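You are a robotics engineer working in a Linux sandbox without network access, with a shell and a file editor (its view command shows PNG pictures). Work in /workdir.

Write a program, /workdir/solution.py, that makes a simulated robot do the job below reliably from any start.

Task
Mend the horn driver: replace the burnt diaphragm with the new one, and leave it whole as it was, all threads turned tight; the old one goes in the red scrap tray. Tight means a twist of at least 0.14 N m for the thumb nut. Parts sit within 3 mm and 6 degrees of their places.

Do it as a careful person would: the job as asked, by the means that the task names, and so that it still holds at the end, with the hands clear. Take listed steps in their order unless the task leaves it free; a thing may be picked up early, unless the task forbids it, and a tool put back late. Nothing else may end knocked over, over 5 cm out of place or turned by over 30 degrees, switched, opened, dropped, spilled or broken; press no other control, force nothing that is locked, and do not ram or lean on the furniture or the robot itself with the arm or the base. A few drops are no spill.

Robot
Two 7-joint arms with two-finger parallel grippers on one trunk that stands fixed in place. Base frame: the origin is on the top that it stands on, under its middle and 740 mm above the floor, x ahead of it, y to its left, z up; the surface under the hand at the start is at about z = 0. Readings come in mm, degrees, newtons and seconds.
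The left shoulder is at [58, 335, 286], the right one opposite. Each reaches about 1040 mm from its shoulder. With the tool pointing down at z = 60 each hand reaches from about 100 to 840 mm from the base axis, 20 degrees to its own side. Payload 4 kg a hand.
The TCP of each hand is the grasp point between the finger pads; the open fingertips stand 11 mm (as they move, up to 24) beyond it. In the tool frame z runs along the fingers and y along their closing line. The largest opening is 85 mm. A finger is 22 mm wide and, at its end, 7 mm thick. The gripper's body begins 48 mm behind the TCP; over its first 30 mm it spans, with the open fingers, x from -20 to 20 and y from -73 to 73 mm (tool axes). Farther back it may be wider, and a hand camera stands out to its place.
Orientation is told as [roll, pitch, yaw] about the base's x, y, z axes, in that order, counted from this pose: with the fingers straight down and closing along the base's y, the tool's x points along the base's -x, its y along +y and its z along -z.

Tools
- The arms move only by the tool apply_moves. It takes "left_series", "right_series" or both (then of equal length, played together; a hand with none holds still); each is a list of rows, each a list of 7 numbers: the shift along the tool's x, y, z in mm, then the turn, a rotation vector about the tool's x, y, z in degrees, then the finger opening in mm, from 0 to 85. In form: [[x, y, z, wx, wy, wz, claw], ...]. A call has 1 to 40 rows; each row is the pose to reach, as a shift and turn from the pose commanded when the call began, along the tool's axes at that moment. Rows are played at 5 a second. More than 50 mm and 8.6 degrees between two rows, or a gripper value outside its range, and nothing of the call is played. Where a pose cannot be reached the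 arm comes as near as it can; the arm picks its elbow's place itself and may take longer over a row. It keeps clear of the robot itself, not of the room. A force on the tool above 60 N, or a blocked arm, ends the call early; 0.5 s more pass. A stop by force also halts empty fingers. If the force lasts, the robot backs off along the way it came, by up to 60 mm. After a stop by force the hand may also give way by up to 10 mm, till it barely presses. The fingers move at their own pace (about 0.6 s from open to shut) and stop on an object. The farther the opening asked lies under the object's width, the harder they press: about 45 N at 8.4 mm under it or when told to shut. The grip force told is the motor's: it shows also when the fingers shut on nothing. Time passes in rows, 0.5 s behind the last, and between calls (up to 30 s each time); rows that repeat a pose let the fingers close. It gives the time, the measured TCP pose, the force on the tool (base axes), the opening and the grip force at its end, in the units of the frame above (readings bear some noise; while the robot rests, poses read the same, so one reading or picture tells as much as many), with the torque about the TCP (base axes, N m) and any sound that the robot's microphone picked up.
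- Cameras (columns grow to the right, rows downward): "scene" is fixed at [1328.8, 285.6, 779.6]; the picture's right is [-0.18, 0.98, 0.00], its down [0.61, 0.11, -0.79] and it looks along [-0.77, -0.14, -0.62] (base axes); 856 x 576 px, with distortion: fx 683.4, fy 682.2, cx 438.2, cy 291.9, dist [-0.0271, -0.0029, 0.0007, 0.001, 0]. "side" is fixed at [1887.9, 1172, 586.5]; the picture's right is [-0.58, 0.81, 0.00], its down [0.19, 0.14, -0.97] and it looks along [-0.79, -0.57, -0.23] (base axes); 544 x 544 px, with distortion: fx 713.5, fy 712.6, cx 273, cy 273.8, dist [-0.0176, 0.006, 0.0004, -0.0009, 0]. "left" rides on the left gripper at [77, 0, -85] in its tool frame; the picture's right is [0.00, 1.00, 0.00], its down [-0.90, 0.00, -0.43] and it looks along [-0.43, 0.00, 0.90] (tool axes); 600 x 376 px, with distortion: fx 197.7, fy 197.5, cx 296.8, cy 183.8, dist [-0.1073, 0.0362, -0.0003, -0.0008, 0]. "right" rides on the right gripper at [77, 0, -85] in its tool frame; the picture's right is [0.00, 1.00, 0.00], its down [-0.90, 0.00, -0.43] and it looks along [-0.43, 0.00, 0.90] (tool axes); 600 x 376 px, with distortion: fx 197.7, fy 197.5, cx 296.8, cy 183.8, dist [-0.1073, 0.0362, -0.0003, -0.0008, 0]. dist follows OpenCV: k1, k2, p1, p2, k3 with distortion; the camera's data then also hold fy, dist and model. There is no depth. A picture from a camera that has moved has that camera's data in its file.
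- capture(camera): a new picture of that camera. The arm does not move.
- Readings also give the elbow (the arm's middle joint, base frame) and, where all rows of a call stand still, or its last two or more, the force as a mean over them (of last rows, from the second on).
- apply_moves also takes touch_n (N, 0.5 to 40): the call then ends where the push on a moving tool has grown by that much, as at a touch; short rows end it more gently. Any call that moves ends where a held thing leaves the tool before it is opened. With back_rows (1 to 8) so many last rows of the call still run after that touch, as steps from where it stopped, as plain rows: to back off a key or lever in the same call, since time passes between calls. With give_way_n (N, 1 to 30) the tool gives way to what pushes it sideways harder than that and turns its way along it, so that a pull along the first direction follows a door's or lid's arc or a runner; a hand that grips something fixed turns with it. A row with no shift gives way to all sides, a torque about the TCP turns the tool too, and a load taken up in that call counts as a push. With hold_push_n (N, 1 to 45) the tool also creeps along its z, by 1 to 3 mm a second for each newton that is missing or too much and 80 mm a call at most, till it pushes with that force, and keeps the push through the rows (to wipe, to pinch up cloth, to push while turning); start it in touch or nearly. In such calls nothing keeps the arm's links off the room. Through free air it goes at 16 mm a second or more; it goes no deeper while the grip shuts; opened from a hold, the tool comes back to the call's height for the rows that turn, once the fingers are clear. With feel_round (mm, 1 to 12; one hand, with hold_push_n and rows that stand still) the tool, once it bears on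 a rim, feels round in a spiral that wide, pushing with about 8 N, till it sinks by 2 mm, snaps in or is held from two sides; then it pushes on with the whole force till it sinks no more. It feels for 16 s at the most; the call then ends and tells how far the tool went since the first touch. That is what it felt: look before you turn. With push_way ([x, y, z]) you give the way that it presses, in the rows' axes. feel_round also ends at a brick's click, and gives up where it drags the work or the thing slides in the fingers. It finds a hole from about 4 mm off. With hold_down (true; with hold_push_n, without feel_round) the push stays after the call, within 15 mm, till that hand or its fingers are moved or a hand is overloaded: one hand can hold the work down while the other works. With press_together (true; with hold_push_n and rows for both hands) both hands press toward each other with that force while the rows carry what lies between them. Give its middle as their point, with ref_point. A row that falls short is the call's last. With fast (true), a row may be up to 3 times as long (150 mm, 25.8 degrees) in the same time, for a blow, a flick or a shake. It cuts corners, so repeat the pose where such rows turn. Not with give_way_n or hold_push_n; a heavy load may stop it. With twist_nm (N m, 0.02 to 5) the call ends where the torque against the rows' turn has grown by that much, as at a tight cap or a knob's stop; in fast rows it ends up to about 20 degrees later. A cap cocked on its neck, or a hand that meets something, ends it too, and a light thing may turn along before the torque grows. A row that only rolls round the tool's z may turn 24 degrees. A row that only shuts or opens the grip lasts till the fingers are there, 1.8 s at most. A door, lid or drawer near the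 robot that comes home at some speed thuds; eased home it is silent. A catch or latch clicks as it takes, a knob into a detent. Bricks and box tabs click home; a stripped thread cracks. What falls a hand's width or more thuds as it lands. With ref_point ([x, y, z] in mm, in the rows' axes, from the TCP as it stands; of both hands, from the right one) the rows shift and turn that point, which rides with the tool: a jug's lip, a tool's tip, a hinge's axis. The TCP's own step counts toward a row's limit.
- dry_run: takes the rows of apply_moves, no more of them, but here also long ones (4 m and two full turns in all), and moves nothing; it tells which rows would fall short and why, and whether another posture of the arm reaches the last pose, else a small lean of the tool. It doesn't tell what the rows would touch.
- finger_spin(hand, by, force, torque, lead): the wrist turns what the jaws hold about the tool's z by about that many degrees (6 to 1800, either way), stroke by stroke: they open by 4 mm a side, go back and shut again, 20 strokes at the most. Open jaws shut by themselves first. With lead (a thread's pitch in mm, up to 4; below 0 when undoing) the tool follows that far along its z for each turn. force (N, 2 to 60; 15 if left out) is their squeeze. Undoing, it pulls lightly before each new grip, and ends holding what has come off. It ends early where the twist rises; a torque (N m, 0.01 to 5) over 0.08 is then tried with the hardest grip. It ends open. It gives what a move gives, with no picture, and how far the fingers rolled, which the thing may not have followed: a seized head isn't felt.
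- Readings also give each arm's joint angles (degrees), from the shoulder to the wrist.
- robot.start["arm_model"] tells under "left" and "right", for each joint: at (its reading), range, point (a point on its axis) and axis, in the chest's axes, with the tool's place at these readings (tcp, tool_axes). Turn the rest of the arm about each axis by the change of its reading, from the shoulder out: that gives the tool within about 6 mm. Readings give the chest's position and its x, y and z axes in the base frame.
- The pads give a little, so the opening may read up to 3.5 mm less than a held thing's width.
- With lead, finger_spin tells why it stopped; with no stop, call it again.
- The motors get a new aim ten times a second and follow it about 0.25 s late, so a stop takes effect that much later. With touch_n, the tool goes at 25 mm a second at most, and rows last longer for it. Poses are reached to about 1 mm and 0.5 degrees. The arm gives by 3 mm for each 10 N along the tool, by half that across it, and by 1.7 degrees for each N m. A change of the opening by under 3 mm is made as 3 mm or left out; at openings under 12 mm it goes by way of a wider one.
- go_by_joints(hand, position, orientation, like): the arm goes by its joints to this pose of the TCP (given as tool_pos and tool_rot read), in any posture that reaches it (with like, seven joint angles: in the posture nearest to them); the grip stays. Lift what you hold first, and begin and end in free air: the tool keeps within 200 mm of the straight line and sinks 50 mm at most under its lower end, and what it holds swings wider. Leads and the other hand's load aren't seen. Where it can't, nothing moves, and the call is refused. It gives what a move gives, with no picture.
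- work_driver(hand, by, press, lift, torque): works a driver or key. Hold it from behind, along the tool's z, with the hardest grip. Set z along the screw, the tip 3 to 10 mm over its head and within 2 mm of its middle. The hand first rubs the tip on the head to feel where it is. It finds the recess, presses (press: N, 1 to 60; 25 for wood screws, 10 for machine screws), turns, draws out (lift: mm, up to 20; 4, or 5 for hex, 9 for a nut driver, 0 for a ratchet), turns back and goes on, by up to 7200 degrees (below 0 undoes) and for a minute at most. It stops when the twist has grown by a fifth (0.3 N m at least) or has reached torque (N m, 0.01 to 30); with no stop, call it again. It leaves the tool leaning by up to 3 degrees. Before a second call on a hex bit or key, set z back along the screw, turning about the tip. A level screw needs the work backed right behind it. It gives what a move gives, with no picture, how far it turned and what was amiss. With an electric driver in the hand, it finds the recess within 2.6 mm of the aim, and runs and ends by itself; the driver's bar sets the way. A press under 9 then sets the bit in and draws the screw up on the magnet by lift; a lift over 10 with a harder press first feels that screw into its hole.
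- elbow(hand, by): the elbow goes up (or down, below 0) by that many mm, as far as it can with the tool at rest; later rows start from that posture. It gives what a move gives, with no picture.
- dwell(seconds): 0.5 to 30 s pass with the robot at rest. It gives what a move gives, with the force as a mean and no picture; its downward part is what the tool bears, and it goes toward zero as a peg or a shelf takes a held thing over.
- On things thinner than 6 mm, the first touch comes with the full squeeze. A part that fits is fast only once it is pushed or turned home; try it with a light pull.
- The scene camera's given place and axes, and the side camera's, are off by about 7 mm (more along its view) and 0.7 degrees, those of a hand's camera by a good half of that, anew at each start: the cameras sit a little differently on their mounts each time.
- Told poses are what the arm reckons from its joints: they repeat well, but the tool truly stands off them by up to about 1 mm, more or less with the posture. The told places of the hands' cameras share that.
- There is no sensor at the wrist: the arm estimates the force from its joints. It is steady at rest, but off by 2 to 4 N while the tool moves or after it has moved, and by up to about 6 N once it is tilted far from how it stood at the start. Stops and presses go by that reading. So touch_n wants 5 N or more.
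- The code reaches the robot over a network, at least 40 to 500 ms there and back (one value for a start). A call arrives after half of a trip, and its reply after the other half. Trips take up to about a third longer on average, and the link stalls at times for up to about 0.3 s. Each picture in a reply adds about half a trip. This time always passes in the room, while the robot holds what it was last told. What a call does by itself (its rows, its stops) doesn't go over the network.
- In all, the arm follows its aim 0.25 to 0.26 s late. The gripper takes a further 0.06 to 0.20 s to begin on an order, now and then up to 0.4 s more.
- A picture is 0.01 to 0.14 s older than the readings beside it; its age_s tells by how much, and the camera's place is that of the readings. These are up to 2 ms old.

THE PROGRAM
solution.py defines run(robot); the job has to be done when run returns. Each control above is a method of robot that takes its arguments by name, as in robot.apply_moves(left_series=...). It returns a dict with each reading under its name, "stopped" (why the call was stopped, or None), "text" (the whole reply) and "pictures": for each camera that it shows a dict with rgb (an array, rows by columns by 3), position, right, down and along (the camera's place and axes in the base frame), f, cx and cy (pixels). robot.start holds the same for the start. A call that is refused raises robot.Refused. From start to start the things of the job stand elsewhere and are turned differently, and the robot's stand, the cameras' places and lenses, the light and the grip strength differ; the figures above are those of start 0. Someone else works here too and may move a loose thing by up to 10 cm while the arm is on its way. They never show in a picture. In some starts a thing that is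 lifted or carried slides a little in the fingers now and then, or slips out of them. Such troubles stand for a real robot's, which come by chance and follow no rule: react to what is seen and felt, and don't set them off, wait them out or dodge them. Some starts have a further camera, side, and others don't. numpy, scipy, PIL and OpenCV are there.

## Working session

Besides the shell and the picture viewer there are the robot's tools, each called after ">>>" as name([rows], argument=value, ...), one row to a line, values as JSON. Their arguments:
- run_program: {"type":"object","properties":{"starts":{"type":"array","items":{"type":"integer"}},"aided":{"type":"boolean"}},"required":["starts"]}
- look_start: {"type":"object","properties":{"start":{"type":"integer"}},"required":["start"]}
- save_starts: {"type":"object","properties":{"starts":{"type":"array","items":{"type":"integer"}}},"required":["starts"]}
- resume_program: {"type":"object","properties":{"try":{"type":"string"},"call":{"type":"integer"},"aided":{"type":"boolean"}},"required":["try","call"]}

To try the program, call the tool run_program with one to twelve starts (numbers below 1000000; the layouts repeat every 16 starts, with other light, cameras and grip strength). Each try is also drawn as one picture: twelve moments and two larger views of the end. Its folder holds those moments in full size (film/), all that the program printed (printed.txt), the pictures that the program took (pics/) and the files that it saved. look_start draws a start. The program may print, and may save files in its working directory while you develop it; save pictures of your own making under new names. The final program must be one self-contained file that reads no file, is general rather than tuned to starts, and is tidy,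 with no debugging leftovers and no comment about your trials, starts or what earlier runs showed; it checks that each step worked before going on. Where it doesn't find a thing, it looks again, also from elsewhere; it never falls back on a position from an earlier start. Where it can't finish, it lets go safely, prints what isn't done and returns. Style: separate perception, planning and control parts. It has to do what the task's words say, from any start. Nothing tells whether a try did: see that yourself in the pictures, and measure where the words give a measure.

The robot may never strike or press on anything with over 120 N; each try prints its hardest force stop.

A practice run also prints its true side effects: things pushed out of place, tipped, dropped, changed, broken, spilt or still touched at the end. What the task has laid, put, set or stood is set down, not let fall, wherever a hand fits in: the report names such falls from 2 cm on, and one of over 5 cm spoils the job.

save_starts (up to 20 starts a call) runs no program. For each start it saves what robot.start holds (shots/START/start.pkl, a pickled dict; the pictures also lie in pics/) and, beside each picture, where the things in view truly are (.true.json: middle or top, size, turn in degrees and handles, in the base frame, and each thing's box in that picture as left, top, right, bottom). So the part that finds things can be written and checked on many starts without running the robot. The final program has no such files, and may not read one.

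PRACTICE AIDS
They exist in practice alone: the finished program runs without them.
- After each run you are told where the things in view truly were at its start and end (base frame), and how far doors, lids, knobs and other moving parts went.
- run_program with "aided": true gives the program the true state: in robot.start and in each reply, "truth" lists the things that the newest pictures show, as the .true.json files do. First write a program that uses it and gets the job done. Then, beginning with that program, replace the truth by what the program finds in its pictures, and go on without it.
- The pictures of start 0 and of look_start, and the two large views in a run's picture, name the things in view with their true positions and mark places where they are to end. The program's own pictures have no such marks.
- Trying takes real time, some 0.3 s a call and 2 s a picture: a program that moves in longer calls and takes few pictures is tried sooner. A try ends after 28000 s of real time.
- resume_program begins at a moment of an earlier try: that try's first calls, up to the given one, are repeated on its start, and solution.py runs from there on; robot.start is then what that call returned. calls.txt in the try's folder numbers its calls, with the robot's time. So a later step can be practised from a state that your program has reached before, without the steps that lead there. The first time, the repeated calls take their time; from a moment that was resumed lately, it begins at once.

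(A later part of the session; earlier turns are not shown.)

```bash
cd /workdir; ls; ls src dev runs; cat src/a_geometry.py; cat src/b_parts.py
```

```text
__pycache__
dev
pics
runs
shots
solution.py
src
start0
dev:
arm2.py
base.py
data.py
geo.py
geo2.py
t_survey.py

runs:
002_start0
003_start0
004_start0
005_start0
006_start0
007_start0
008_start1
008_start10
008_start12
008_start4
009_start0
009_start11
009_start13
009_start14
009_start15
009_start2
009_start3
009_start5
009_start6
009_start7
009_start8
009_start9

src:
a_geometry.py
b_parts.py
c_perception.py
d_planning.py
e_control.py
"""Mend the horn driver: swap its burnt diaphragm for the new one and close it up tight.

Parts: geometry, perception, planning, control and the job. Units are mm, degrees and newtons.
"""
from dataclasses import dataclass, field

import cv2
import numpy as np
from scipy import ndimage
from scipy.optimize import least_squares
from scipy.spatial.transform import Rotation


class Trouble(Exception):
    """A step did not work; the message says which and how."""


# ======================================================================================
# Geometry
# ======================================================================================

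UP = np.array([0.0, 0.0, 1.0])
TOOL_DOWN = np.diag([-1.0, 1.0, -1.0])


def turn(rotvec):
    return Rotation.from_rotvec(rotvec, degrees=True).as_matrix()


def rotvec(matrix):
    return Rotation.from_matrix(matrix).as_rotvec(degrees=True)


def wrap(angle, period=360.0):
    return (angle + period / 2) % period - period / 2


def polar(radius, angle, z=0.0):
    a = np.radians(angle)
    return np.stack(np.broadcast_arrays(radius * np.cos(a), radius * np.sin(a), z), -1)


def bearing(vector):
    vector = np.asarray(vector)
    return np.degrees(np.arctan2(vector[..., 1], vector[..., 0]))


def length(vector):
    return np.linalg.norm(vector, axis=-1)


def span(a, b):
    """Distance on the table between two points."""
    return length(np.asarray(a)[..., :2] - np.asarray(b)[..., :2])


def tipping(axis):
    """Rotation vector of the shortest turn that takes the vertical to this unit axis."""
    normal = np.cross(UP, axis)
    return normal / max(length(normal), 1e-9) * np.degrees(np.arccos(np.clip(axis[2], -1, 1)))


@dataclass
class Frame:
    """A rigid placement: origin p and axes R."""
    p: np.ndarray
    R: np.ndarray

    @staticmethod
    def upright(p, yaw=0.0):
        return Frame(np.array(p, float), turn(UP * yaw))

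    def __call__(self, points):
        return np.asarray(points) @ self.R.T + self.p

    def __matmul__(self, other):
        return Frame(self(other.p), self.R @ other.R)

    def inverse(self):
        return Frame(-self.R.T @ self.p, self.R.T)

    def shifted(self, change):
        """Moved by change[:3] and turned about its origin by change[3:], in the outer axes."""
        return Frame(self.p + change[:3], turn(change[3:]) @ self.R)

    @property
    def yaw(self):
        return bearing((turn(-tipping(self.R[:, 2])) @ self.R)[:, 0])

    @property
    def tilt(self):
        return length(tipping(self.R[:, 2]))


# A tool pose is [x, y, z, yaw, lean_x, lean_y]: fingers down and turned by yaw, which counts
# whole turns of the wrist, then tipped by the lean, a level rotation vector.

def tool_pose(p, yaw, lean=(0.0, 0.0)):
    return np.array([*p, yaw, *lean[:2]], float)


def tool_axes(pose):
    pose = np.asarray(pose)
    lean = np.concatenate([pose[..., 4:], np.zeros_like(pose[..., :1])], -1)
    return turn(lean) @ turn(pose[..., 3:4] * UP) @ TOOL_DOWN


def tool_frame(pose):
    return Frame(pose[:3], tool_axes(pose))


def pose_of(frame, near_yaw):
    """The tool pose of a frame, with the yaw that lies nearest to near_yaw."""
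    upright = Frame(frame.p, frame.R @ TOOL_DOWN)
    return tool_pose(frame.p, near_yaw + wrap(upright.yaw - near_yaw), tipping(upright.R[:, 2]))


def raised(pose, by):
    return pose + np.array([0, 0, by, 0, 0, 0])


def between(waypoints, step, turn_step):
    """Poses along straight legs through the waypoints, without the first."""
    poses = []
    for a, b in zip(waypoints, waypoints[1:]):
        change = b - a
        count = np.ceil(max(length(change[:3]) / step, length(change[3:]) / turn_step, 1e-6))
        poses += [a + change * k / count for k in range(1, int(count) + 1)]
    return np.array(poses)


@dataclass(frozen=True)
class Round:
    """An upright cylinder of a part, in the part's own frame, and the cue that shows its edge."""
    cue: str
    radius: float
    foot: float
    top: float
    x: float = 0.0
    y: float = 0.0

    def at(self, point):
        return Round(self.cue, self.radius, self.foot + point[2], self.top + point[2],
                     self.x + point[0], self.y + point[1])

    def rim(self, angles, z):
        return polar(self.radius, angles, z) + [self.x, self.y, 0]

    def holds(self, points, margin):
        return ((span(points, (self.x, self.y)) < self.radius + margin)
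                & (points[..., 2] > self.foot - margin) & (points[..., 2] < self.top + margin))

    def edges(self, eye):
        """Samples of the edges that show from eye: points, tangents and outward directions."""
        angles = np.linspace(0, 360, int(np.clip(4 * self.radius, 20, 120)), endpoint=False)
        radial, along = polar(1, angles), polar(1, angles + 90)
        if self.foot == self.top or self.cue in ('any', 'steel'):
            return self.rim(angles, self.top), along, radial
        centre = np.array([self.x, self.y, (self.foot + self.top) / 2])
        flank_seen = ((eye - self.rim(angles, 0)) * radial).sum(1) > 0
        pieces = []
        for z, end_seen in ((self.top, eye[2] > self.top), (self.foot, eye[2] < self.foot)):
            keep = flank_seen != end_seen
            pieces.append((self.rim(angles[keep], z), along[keep], self.rim(angles[keep], z) - centre))
        if span(eye, centre) > self.radius:
            heights = np.arange(self.foot + 1.5, self.top - 1, 1.5)
            ones = np.ones((len(heights), 1))
            spread = np.degrees(np.arccos(self.radius / span(eye, centre)))
            for angle in bearing(eye - centre) + np.array([-spread, spread]):
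                pieces.append((self.rim(angle, heights), ones * UP, ones * polar(1, angle)))
        return tuple(np.concatenate(column) for column in zip(*pieces))


@dataclass(frozen=True)
class Rim(Round):
    """The level rim of a rectangular tray; radius is that of a disc of about its area."""
    half_sides: tuple = (57.5, 50.0)

    def edges(self, eye):
        pieces = []
        for k in range(4):
            outward, along = polar(1, 90.0 * k), polar(1, 90.0 * k + 90)
            steps = np.linspace(-0.7, 0.7, 24)[:, None] * self.half_sides[1 - k % 2]
            points = outward * self.half_sides[k % 2] + steps * along + self.top * UP
            pieces.append((points, 0 * points + along, 0 * points + outward))
        return tuple(np.concatenate(column) for column in zip(*pieces))


@dataclass(frozen=True)
class Kind:
    """Shape of a part (origin: the middle of its foot) and how the fingers take it."""
    name: str
    rounds: tuple          # the first is the one to look for
    marks: tuple = ()      # rounds off the axis, which tell the yaw
    period: float = 360.0  # yaw after which it looks the same
    width: float = 0.0     # between the pads
    grip_height: float = 0.0
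    gap: float = 0.0       # finger opening to come and go with

    @property
    def radius(self):
        return max(r.radius for r in self.rounds)

    @property
    def height(self):
        return max(r.top for r in self.rounds + self.marks)

    @property
    def shape(self):
        """The rounds whose edges can be seen."""
        return self.rounds + (() if isinstance(self.rounds[0], Rim) else self.marks)


PLATE_TOP, FLANGE_TOP, STUD_TOP = 52.0, 57.0, 67.0
THREAD_START = 62.2
PITCH = 0.8
STUD_ANGLES = (90.0, 210.0, 330.0)
STUDS = polar(42.0, np.array(STUD_ANGLES))
MAT_TOP, TRAY_FLOOR, HOLDER_TOP = 12.0, 15.0, 20.0

NUT = Kind('thumb nut', (Round('brass', 10.8, 15, 28), Round('brass', 6, 0, 15)),
           width=21.2, grip_height=41.0, gap=33.0)
COVER = Kind('cover', (Round('blue', 52, 0, 5), Round('any', 31, 5, 19)),
             tuple(Round('hole', 3, 5, 5).at(stud) for stud in STUDS), 120.0,
             width=60.8, grip_height=28.0, gap=74.0)
DIAPHRAGM = Kind('diaphragm', (Round('black', 25, 0, 12),),
                 (Round('red', 4.3, 13, 13, 0, -20.5),),
                 width=50.0, grip_height=26.5, gap=64.0)
TRAY = Kind('scrap tray', (Rim('red', 58, 21, 21),),
            tuple(Round('red', 6, 21, 21, x, y) for x in (-49, 49) for y in (-41, 41)), 180.0)
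OPEN_DRIVER = Kind('horn driver', (Round('steel', 54.5, 46, PLATE_TOP), Round('black', 57.5, 0, 46)),
                   (Round('red', 3.8, PLATE_TOP, PLATE_TOP, 0, -37),))


def closed_driver(nuts_on):
    """The driver with its cover on, and a nut on each stud whose flag is set."""
    marks = []
    for stud, on in zip(STUDS, nuts_on):
        marks.append(NUT.rounds[0].at(stud + UP * FLANGE_TOP) if on
                     else Round('stud', 2.4, FLANGE_TOP, STUD_TOP - 0.5).at(stud))
    return Kind('horn driver', tuple(r.at(UP * PLATE_TOP) for r in COVER.rounds), tuple(marks), 120.0)


def fingertip(opening):
    """How far the fingertips stand beyond the TCP: the fingers swing on 57 mm links."""
    return np.sqrt(57.0 ** 2 - (opening / 2 - 5.5) ** 2) - 32.4
```

```bash
cd /workdir; cat src/c_perception.py
```

```text
# ======================================================================================
# Perception
# ======================================================================================

def ramp(x, low, high):
    return np.clip((x - low) / (high - low), 0, 1)


def colour_channels(rgb, blur):
    """Logs of red over blue, of green over the other two, and of brightness."""
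    red, green, blue = np.moveaxis(np.log(cv2.GaussianBlur(rgb, (0, 0), blur) + 6), -1, 0)
    return np.stack([red - blue, green - (red + blue) / 2, (red + green + blue) / 3], -1)


class Camera:
    """A hand camera: its place on the tool, and how the table's wood looks through it."""

    def __init__(self, picture, tool):
        axes = np.array([picture['right'], picture['down'], picture['along']], float).T
        told = Frame(np.array(picture['position'], float), turn(rotvec(axes)))
        self.mount = tool.inverse() @ told
        self.calibrated = False
        self.wood = None

    def learn_wood(self, views):
        samples = [view.wood_colour() for view in views]
        samples = [s for s in samples if s is not None]
        if not samples:
            raise Trouble('the table is not to be seen')
        self.wood = np.median(samples, 0)


class View:
    """A picture from a hand camera, with the tool's frame and finger opening when it was taken."""

    def __init__(self, picture, camera, tool, opening):
        self.rgb = np.asarray(picture['rgb'], np.float32)
        self.focal = np.array([picture['f'], picture.get('fy', picture['f'])])
        self.centre = np.array([picture['cx'], picture['cy']])
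        self.dist = picture.get('dist', np.zeros(5))
        self.camera, self.tool, self.opening = camera, tool, opening
        self._masks = None

    @property
    def eye(self):
        return self.tool @ self.camera.mount

    def project(self, points, eye=None):
        local = (eye or self.eye).inverse()(points)
        depth = np.maximum(local[..., 2], 1e-3)
        x, y = np.clip(local[..., 0] / depth, -3, 3), np.clip(local[..., 1] / depth, -3, 3)
        k1, k2, p1, p2, k3 = self.dist
        r2 = x * x + y * y
        gain = 1 + k1 * r2 + k2 * r2 ** 2 + k3 * r2 ** 3
        bent = np.stack([x * gain + 2 * p1 * x * y + p2 * (r2 + 2 * x * x),
                         y * gain + p1 * (r2 + 2 * y * y) + 2 * p2 * x * y], -1)
        return bent * self.focal + self.centre

    def shows(self, points):
        """Which points are inside the picture and not behind the hand's own fingers."""
        pixels = self.project(points)
        inside = ((pixels > 3) & (pixels < np.array(self.rgb.shape[1::-1]) - 4)).all(-1)
        start = self.camera.mount.p
        ray = self.tool.inverse()(points) - start
        across = np.maximum(-ray[..., 0], 1e-6)
        enter = (start[0] - 13) / across
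        past_tips = (fingertip(self.opening) + 1 - start[2]) / np.maximum(ray[..., 2], 1e-6)
        leave = np.minimum(np.minimum((start[0] + 13) / across, past_tips), 1)
        finger = np.abs(start[1] + leave * ray[..., 1]) > self.opening / 2 - 1.5
        palm = start[2] + enter * ray[..., 2] < -30
        return inside & ~((enter < leave) & (finger | palm))

    def sample(self, image, points):
        """The image's values at a sheet of points (rows by columns by 3)."""
        pixels = self.project(points).astype(np.float32)
        return cv2.remap(image, pixels[..., 0], pixels[..., 1], cv2.INTER_LINEAR)

    def wood_colour(self):
        """The commonest warm, bright colour on the table's plane; None if there is little."""
        sheet = grid((100, 900), (-600, 500), 8)
        colours = self.sample(colour_channels(self.rgb, 1.2), sheet)[self.shows(sheet)]
        colours = colours[(colours[:, 0] > 0.3) & (colours[:, 2] > 4.3)]
        if len(colours) < 800:
            return None
        mode = np.percentile(colours, [60, 50, 60], axis=0).diagonal()
        for _ in range(5):
            near = (np.abs(colours - mode) < [0.15, 0.08, 0.35]).all(1)
            mode = np.median(colours[near], 0) if near.any() else mode
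        return mode

    def mask(self, name):
        """How much each pixel looks like the named material, from 0 to 1."""
        if self._masks is None:
            self._masks = self._classify()
        return self._masks[name]

    def _classify(self):
        warm, green, light = np.moveaxis(colour_channels(self.rgb, 0.7) - self.camera.wood, -1, 0)
        woody = (np.abs(warm) < 0.12) & (np.abs(green) < 0.05) & (light > -0.7)
        light = light - (np.median(light[woody]) if woody.mean() > 0.03 else 0)
        blue = ramp(-warm, 0.85, 1.05) * ramp(-green, -0.1, -0.04)
        red = ramp(warm / 2 - green, 0.3, 0.6)
        black = ramp(-light, 0.1, 1.0) * (1 - blue) * (1 - red)
        masks = {
            'wood': ((warm > -0.14 - 0.45 * np.maximum(light, 0)) & (warm < 0.2)
                     & (np.abs(green) < 0.07) & (light > -0.9)),
            'mat': (np.abs(warm + 0.77) < 0.16) & (np.abs(green + 0.04) < 0.06) & (light > -0.6),
            'blue': blue, 'red': red, 'black': black, 'stud': 1 - ramp(-warm, 0.7, 1.1),
            'brass': ramp(warm / 2 + green, 0.1, 0.28) * (1 - red),
            'steel': np.maximum(ramp(-warm, 0.2, 0.35) * (1 - blue), red),
            'hole': ramp(cv2.GaussianBlur(self.rgb[..., 2], (0, 0), 6) / (self.rgb[..., 2] + 6), 1.1, 1.8),
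        }
        return {name: np.float32(mask) for name, mask in masks.items()}


def grid(xs, ys, step, z=0.0):
    x, y = np.meshgrid(np.arange(xs[0], xs[1] + 1e-6, step), np.arange(ys[0], ys[1] + 1e-6, step),
                       indexing='ij')
    return np.stack([x, y, np.full_like(x, z)], -1)


def band_mean(values, seen, inner, outer, step):
    """Mean of the seen values in a ring round each cell, and the share of the ring that is seen."""
    reach = int(outer / step) + 1
    distance = length(grid((-reach, reach), (-reach, reach), 1)) * step
    kernel = np.float32((distance >= inner) & (distance <= outer))
    total, share = (cv2.filter2D(np.float32(image), -1, kernel / kernel.sum(),
                                 borderType=cv2.BORDER_CONSTANT) for image in (values * seen, seen))
    return total / np.maximum(share, 0.3), share


def likeness(view, kind, sheet, step):
    """For each cell of a level sheet: how well the kind's main round would fit there (up to 1)."""
    main = kind.rounds[0]
    seen = view.shows(sheet)
    values = view.sample(view.mask(main.cue), sheet)
    hollow = 0.68 * main.radius if kind is DIAPHRAGM else 0
    inside, share = band_mean(values, seen, hollow, main.radius, step)
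    outside, _ = band_mean(values, seen, main.radius + 2, 1.2 * main.radius + 6, step)
    score = inside - outside
    if kind is DIAPHRAGM:
        tab, _ = band_mean(view.sample(view.mask('red'), sheet), seen, hollow, main.radius, step)
        score = score * (0.4 + 0.6 * ramp(tab, 0.005, 0.025))
    return score * (share > 0.55)


def spot(view, kind, near, reach, others=()):
    """The likeliest place of a part's foot within reach of near, and its likeness."""
    step = 1.0 if kind.radius < 30 and reach < 80 else 2.0
    extent = reach + 1.3 * kind.radius + 8
    sheet = grid(near[0] + np.array([-extent, extent]), near[1] + np.array([-extent, extent]),
                 step, near[2] + kind.rounds[0].top)
    score = likeness(view, kind, sheet, step) * (span(sheet, near) < reach)
    for other in others:
        score *= span(sheet, other) > 1.5 * kind.radius
    best = np.unravel_index(np.argmax(score), score.shape)
    return np.array([*sheet[best][:2], near[2]]), score[best]


def find_yaw(view, kind, place, near_yaw):
    """The yaw at which the kind's marks show best, and how well they show (up to 1)."""
    yaws = near_yaw + np.arange(-kind.period / 2, kind.period / 2, 1.0)
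    if len({mark.cue for mark in kind.marks}) > 1:
        yaws = near_yaw + np.arange(-180.0, 180.0)
    patch = np.concatenate([polar(r, np.arange(0, 360, 30)) for r in (0.35, 0.8)])
    total = 0
    for mark in kind.marks:
        local = patch * mark.radius + [mark.x, mark.y, (mark.top if mark.cue != 'stud' else mark.top - 4)]
        points = place + np.einsum('aij,kj->aki', turn(yaws[:, None] * UP), local)
        total = total + (view.sample(view.mask(mark.cue), points) * view.shows(points)).mean(1)
    total = total / len(kind.marks)
    best = np.argmax(ndimage.gaussian_filter1d(total, 1.5, mode='wrap'))
    return yaws[best], total[best]


def outline(rounds, eye):
    """For each round, its edge samples that stand out against something else as seen from eye."""
    for one in rounds:
        points, tangents, outward = one.edges(eye)
        toward = (eye - points) / length(eye - points)[:, None]
        keep = np.ones(len(points), bool)
        for other in rounds:
            if other is not one and other.top > other.foot:
                steps = np.arange(-30 if other.cue == one.cue else 2, 50, 1.5)
                keep &= ~other.holds(points[:, None] + steps[:, None] * toward[:, None], 0.3).any(1)
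        yield one, points[keep], tangents[keep], outward[keep]


def edge_strength(profiles, cue):
    """How sharply the cue's colour ends along each profile, going outward."""
    def fall(values):
        return -4 * ndimage.gaussian_filter1d(values, 2.6, axis=1, order=1)

    red, green, blue = np.moveaxis(profiles, -1, 0)
    if cue in ('any', 'steel'):
        return length(fall(profiles))
    return fall({'blue': lambda: blue - red,
                 'stud': lambda: red - blue,
                 'hole': lambda: -blue,
                 'red': lambda: red - green,
                 'black': lambda: -profiles.max(-1),
                 'brass': lambda: 80 * np.log((green + 12) / (blue + 12))}[cue]())


@dataclass
class Edges:
    """Model points (part frame), the pixels where their edges were found, and edge normals."""
    points: np.ndarray
    pixels: np.ndarray
    normals: np.ndarray
    sought: int

    def misses(self, view, frame, eye=None):
        return ((view.project(frame(self.points), eye) - self.pixels) * self.normals).sum(1)


def find_edges(view, rounds, frame, reach):
    """Look for each edge of the model across its expected place, up to reach pixels away."""
    found, sought = [], 0
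    for one, points, tangents, outward in outline(rounds, frame.inverse()(view.eye.p)):
        seen = view.shows(frame(points + 1.5 * outward / length(outward)[:, None]))
        points, tangents, outward = points[seen], tangents[seen], outward[seen]
        if not len(points):
            continue
        pixels = view.project(frame(points))
        along = view.project(frame(points + 0.01 * tangents)) - pixels
        along /= np.maximum(length(along), 1e-9)[:, None]
        normals = along[:, ::-1] * [1, -1]
        normals *= np.sign(((view.project(frame(points + 0.01 * outward)) - pixels) * normals).sum(1))[:, None]
        limit = min(reach, max(2.5, 0.7 * one.radius))
        offsets = np.arange(-limit - 2, limit + 2.01, 0.25)
        lines = pixels[:, None] + offsets[:, None] * normals[:, None]
        profiles = np.mean([cv2.remap(view.rgb, np.float32(lines + side * along[:, None]), None,
                                      cv2.INTER_LINEAR, borderMode=cv2.BORDER_REPLICATE)
                            for side in (-0.8, 0, 0.8)], 0)
        strength, offsets = edge_strength(profiles, one.cue)[:, 8:-8], offsets[8:-8]
        peak = np.clip(strength.argmax(1), 1, len(offsets) - 2)
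        before, at, after = (strength[np.arange(len(peak)), peak + k] for k in (-1, 0, 1))
        good = (at >= before) & (at >= after) & (at > 3)
        shift = offsets[peak] + 0.125 * (before - after) / np.minimum(before - 2 * at + after, -1e-6)
        found.append((points[good], (pixels + shift[:, None] * normals)[good], normals[good]))
        sought += len(points)
    if not found:
        return Edges(np.zeros((0, 3)), np.zeros((0, 2)), np.zeros((0, 2)), 0)
    return Edges(*(np.concatenate(column) for column in zip(*found)), sought)


def fit(views, rounds, frame, freedom, axes=np.eye(3), reaches=(6, 4, 2.5, 2)):
    """Refine a part's frame on its edges. freedom: the expected error of its three shifts and
    three turns along axes (0: fixed). Returns the frame and the share of its edges that agree."""
    spread = np.array(freedom, float)
    free = spread > 0

    def moved(x):
        change = np.zeros(6)
        change[free] = x
        return frame.shifted(np.concatenate([axes @ change[:3], axes @ change[3:]]))

    def misses(x):
        now = moved(x)
        return np.concatenate([e.misses(v, now) for v, e in zip(views, edges)])

    x = np.zeros(free.sum())
    for reach in reaches:
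        edges = [find_edges(view, rounds, moved(x), reach) for view in views]
        soft = max(0.35, reach / 6)
        x = least_squares(lambda x: np.concatenate([robust(misses(x), soft), x / spread[free]]), x).x
    return moved(x), (np.abs(misses(x)) < 1).sum() / max(sum(e.sought for e in edges), 1)


def robust(misses, scale):
    """Residuals whose squares are the Cauchy loss of the misses."""
    return np.sign(misses) * np.sqrt(np.log1p((misses / scale) ** 2))


def calibrate(camera, views, rounds, frames):
    """Correct the camera's mount so that all views agree on one part, which each of them saw at
    the matching one of frames. Returns the part's frame and the share of its edges that agree."""
    told, part = camera.mount, Frame(np.mean([f.p for f in frames], 0), frames[0].R)
    spread = np.array([4, 4, 4, 0.5, 0.5, 0.5, 20, 20, 0.5, 20])

    def placed(x):
        return told.shifted(x[:6]), part.shifted(np.array([*x[6:9], 0, 0, x[9]]))

    def misses(x):
        mount, frame = placed(x)
        return np.concatenate([e.misses(v, frame, v.tool @ mount) for v, e in zip(views, edges)])

    x = np.zeros(10)
    for reach, soft in ((2.5, 3.0), (3, 0.6), (2, 0.35), (2, 0.35)):
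        edges = [find_edges(view, rounds, frame, reach) for view, frame in zip(views, frames)]
        x = least_squares(lambda x: np.concatenate([robust(misses(x), soft), 2 * x / spread]), x).x
        camera.mount, frame = placed(x)
        frames = [frame] * len(views)
    return frame, (np.abs(misses(x)) < 1).sum() / max(sum(e.sought for e in edges), 1)


def measure(views, kind, near, reach, others=()):
    """The frame of an upright thing that stands at near's height and within reach of it, or None."""
    place, score = spot(views[0], kind, near.p, reach, others)
    if score < 0.2:
        return None
    yaw, shown = find_yaw(views[0], kind, place, near.yaw) if kind.marks else (near.yaw, 1)
    frame, support = fit(views, kind.shape, Frame.upright(place, yaw), (5, 5, 0, 0, 0, 5 * bool(kind.marks)))
    note('measure', kind.name, frame.p, frame.yaw, score, shown, support)
    return frame if support > 0.45 and shown > 0.3 else None


def blob(view, cue, point, radius):
    """The pixels of the cue's colour that hang together and lie nearest to a point."""
    mask = cv2.morphologyEx(np.uint8(view.mask(cue) > 0.5), cv2.MORPH_CLOSE, np.ones((3, 3)))
    labels, _ = ndimage.label(cv2.morphologyEx(mask, cv2.MORPH_OPEN, np.ones((3, 3))))
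    near = labels[silhouette(view, (Round(cue, radius, -radius, radius),), Frame.upright(point))]
    near = near[near > 0]
    return labels == np.bincount(near).argmax() if len(near) else None


def silhouette(view, rounds, frame):
    image = np.zeros(view.rgb.shape[:2], np.uint8)
    angles = np.arange(0, 360, 15)
    for one in rounds:
        pixels = view.project(frame(np.concatenate([one.rim(angles, one.foot), one.rim(angles, one.top)])))
        cv2.fillConvexPoly(image, cv2.convexHull(np.int32(pixels * 8)), 1, shift=3)
    return image > 0


def middle(image):
    return np.argwhere(image).mean(0)[::-1]


def nut_postures():
    """Frames of a nut at rest on z = 0 with its head over the origin: erect, upside down, lying."""
    lying = Frame(np.array([21.5, 0, NUT.radius]), turn([0, -90, 0]))
    return ([Frame.upright([0, 0, 0]), Frame(NUT.height * UP, turn([0, 180, 0]))]
            + [Frame.upright([0, 0, 0], yaw) @ lying for yaw in range(0, 360, 20)])


def recognise_nut(views, head, floor_at):
    """The frame of the nut whose head is near this point, in whatever posture it rests, or None."""
    blobs = [blob(view, 'brass', head, 14) for view in views]
    if any(b is None for b in blobs):
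        return None
    middles = [middle(b) for b in blobs]
    centre = least_squares(lambda p: np.concatenate([v.project(p) - m for v, m in zip(views, middles)]), head).x
    floor = floor_at(centre - 12 * UP)
    ranked = []
    for posture in nut_postures():
        offset = posture([0, 0, 18.5])
        z = centre[2] - offset[2] if floor is None else floor
        frame = Frame.upright([*(centre - offset)[:2], z]) @ posture
        shapes = [silhouette(view, NUT.rounds, frame) for view in views]
        ranked.append((np.mean([(s & b).sum() / (s | b).sum() for s, b in zip(shapes, blobs)]), frame))
    overlap, frame = max(ranked, key=lambda pair: pair[0])
    lies = 45 < frame.tilt < 135
    frame, support = fit(views, NUT.rounds, frame, (3, 3, 4 * (floor is None), 0, 0, 15 * lies))
    note('nut', frame.p, frame.tilt, centre, [r[0] for r in ranked[:2]], max(r[0] for r in ranked[2:]), support)
    return frame if overlap > 0.5 and support > 0.4 else None


def recognise_disc(views, kind, near, floor_at):
    """The frame of the cover or a diaphragm near this frame, also where it rests high or aslant."""
    best, best_support = None, 0.45
    for z in dict.fromkeys(np.round([near.p[2], 0, MAT_TOP, HOLDER_TOP, 35, PLATE_TOP, 65])):
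        ray = near.p + kind.rounds[0].top * UP - views[0].eye.p
        guess = near.p + ray * (z - near.p[2]) / ray[2]
        place, _ = spot(views[0], kind, guess, 15)
        yaw, shown = find_yaw(views[0], kind, place, near.yaw)
        if shown < 0.3:
            continue
        frame, support = fit(views, kind.shape, Frame.upright(place, yaw), (5, 5, 5, 5, 5, 5), reaches=(9, 6, 4, 2.5, 2))
        note('disc', kind.name, z, frame.p, frame.yaw, frame.tilt, shown, support)
        if support > best_support:
            best, best_support = frame, support
        if support > 0.7:
            break
    if best is None or best.tilt > 4:
        return best
    floor = floor_at(best.p)
    z = floor if floor is not None and abs(floor - best.p[2]) < 3 else best.p[2]
    return fit(views, kind.shape, Frame.upright([*best.p[:2], z], best.yaw), (2, 2, 0, 0, 0, 2), reaches=(3, 2))[0]


def in_fingers(view, kind, hold):
    """Check a held part against its expected frame in the tool. Returns the frame as seen, and
    whether it still sits well enough in the fingers to be fitted."""
    spin = 3 * bool(kind.marks)
    seen, support = fit([view], kind.shape, view.tool @ hold, (2, 1, 2, 0, 3, spin), view.tool.R)
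    seen = view.tool.inverse() @ seen
    slide, tipped = seen.p - hold.p, rotvec(seen.R @ hold.R.T)
    close, _ = fit([view], kind.shape, view.tool @ hold, (0.3, 1, 0.3, 0, 0.3, spin), view.tool.R, (2.5, 2))
    close = view.tool.inverse() @ close
    note('held', kind.name, hold.p, slide, tipped, support, close.p - hold.p, rotvec(close.R @ hold.R.T))
    if support < 0.4:
        return hold, False
    if length(slide) > 2.5 or abs(tipped[1]) > 4:
        return seen, False
    return close, True


def convex_patch(cells):
    """The convex outline of the largest patch of set cells, filled."""
    cells = ndimage.binary_closing(ndimage.binary_opening(cells, iterations=4), iterations=4)
    labels, count = ndimage.label(cells)
    filled = np.zeros(cells.shape, np.uint8)
    if count:
        patch = np.argwhere(labels == 1 + np.argmax(np.bincount(labels.ravel())[1:]))
        cv2.fillConvexPoly(filled, cv2.convexHull(np.int32(patch[:, ::-1])), 1)
    return filled > 0


class Table:
    """What the survey views tell of the table: where it is bare and how high things stand on it."""
    STEP, XS, YS, LEVELS = 5.0, (-100.0, 1100.0), (-800.0, 800.0), np.arange(20.0, 300.0, 15.0)

    def __init__(self, views):
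        self.views = views; self.dbg = []
        self.cells = grid(self.XS, self.YS, self.STEP)
        mat = convex_patch(self._votes([view.mask('mat') for view in views]) > 1.5)
        self.mat = ndimage.binary_dilation(mat, iterations=4)
        bare = [self._bare_pixels(view) for view in views]
        votes = self._votes(bare)
        self.extent = convex_patch(votes > 1.5)
        self.wood = ndimage.binary_opening(votes > 2.5, iterations=2) & self.extent & ~self.mat
        covered = (votes < 0.7) & ndimage.binary_erosion(self.extent, iterations=4)
        covered = ndimage.binary_closing(ndimage.binary_opening(covered, iterations=2), iterations=2)
        self.covered = ndimage.binary_dilation(ndimage.binary_fill_holes(covered))
        self.heights = self._carve([cv2.erode(image, np.ones((5, 5))) for image in bare])

    def _votes(self, images):
        sheet = self.cells + 4 * UP
        return sum(view.sample(image, sheet) * view.shows(sheet) for view, image in zip(self.views, images))

    def _bare_pixels(self, view):
        """Pixels of wood, and those of the mat's colour that lie on the mat."""
        on_mat = np.zeros(view.rgb.shape[:2], np.float32)
        points = self.cells[self.mat]
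        for x, y in view.project(points[view.shows(points)]):
            on_mat[int(y), int(x)] = 1
        bare = np.maximum(view.mask('wood'), view.mask('mat') * cv2.dilate(on_mat, np.ones((5, 5))))
        bare = cv2.morphologyEx(bare, cv2.MORPH_CLOSE, np.ones((3, 3)))
        return cv2.morphologyEx(bare, cv2.MORPH_OPEN, np.ones((5, 5)))

    def _carve(self, bare):
        """Air is free where a ray through it ends on bare table; the rest may be an obstacle."""
        heights = np.zeros(self.covered.shape)
        standing = self.covered
        for z in self.LEVELS:
            sheet = self.cells + z * UP
            free = np.any([view.sample(image, sheet) > 0.5 for view, image in zip(self.views, bare)], 0)
            standing = ~free & self.covered & ndimage.binary_dilation(standing, iterations=3)
            heights[standing] = z + 15
        return heights

    def candidates(self, kind, foot):
        """Places where the views agree on a thing of this kind that stands alone, likeliest first."""
        sheet = grid(self.XS, self.YS, self.STEP / 2, foot + kind.rounds[0].top)
        scores = [cv2.dilate(likeness(view, kind, sheet, self.STEP / 2), np.ones((7, 7)))[::2, ::2]
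                  for view in self.views]
        alone, _ = band_mean(self.heights < 90, np.ones(self.covered.shape),
                             kind.radius + 20, kind.radius + 45, self.STEP)
        score = np.sort(scores, 0)[-3:].mean(0) * ramp(alone, 0.45, 0.7)
        score = ndimage.gaussian_filter(score * ndimage.binary_dilation(self.covered, iterations=2), 1)
        places = []
        while score.max() > 0.12 and len(places) < 3:
            places.append(self.cells.reshape(-1, 3)[np.argmax(score)] + foot * UP)
            self.dbg.append(score.max())
            score = score * (span(self.cells, places[-1]) > kind.radius + 30)
        return places

    def at(self, image, points):
        """Values of a map of the table under the points."""
        index = (np.asarray(points)[..., :2] - self.cells[0, 0, :2]) / self.STEP
        index = np.clip(np.round(index).astype(int), 0, np.array(image.shape) - 1)
        return image[index[..., 0], index[..., 1]]
```

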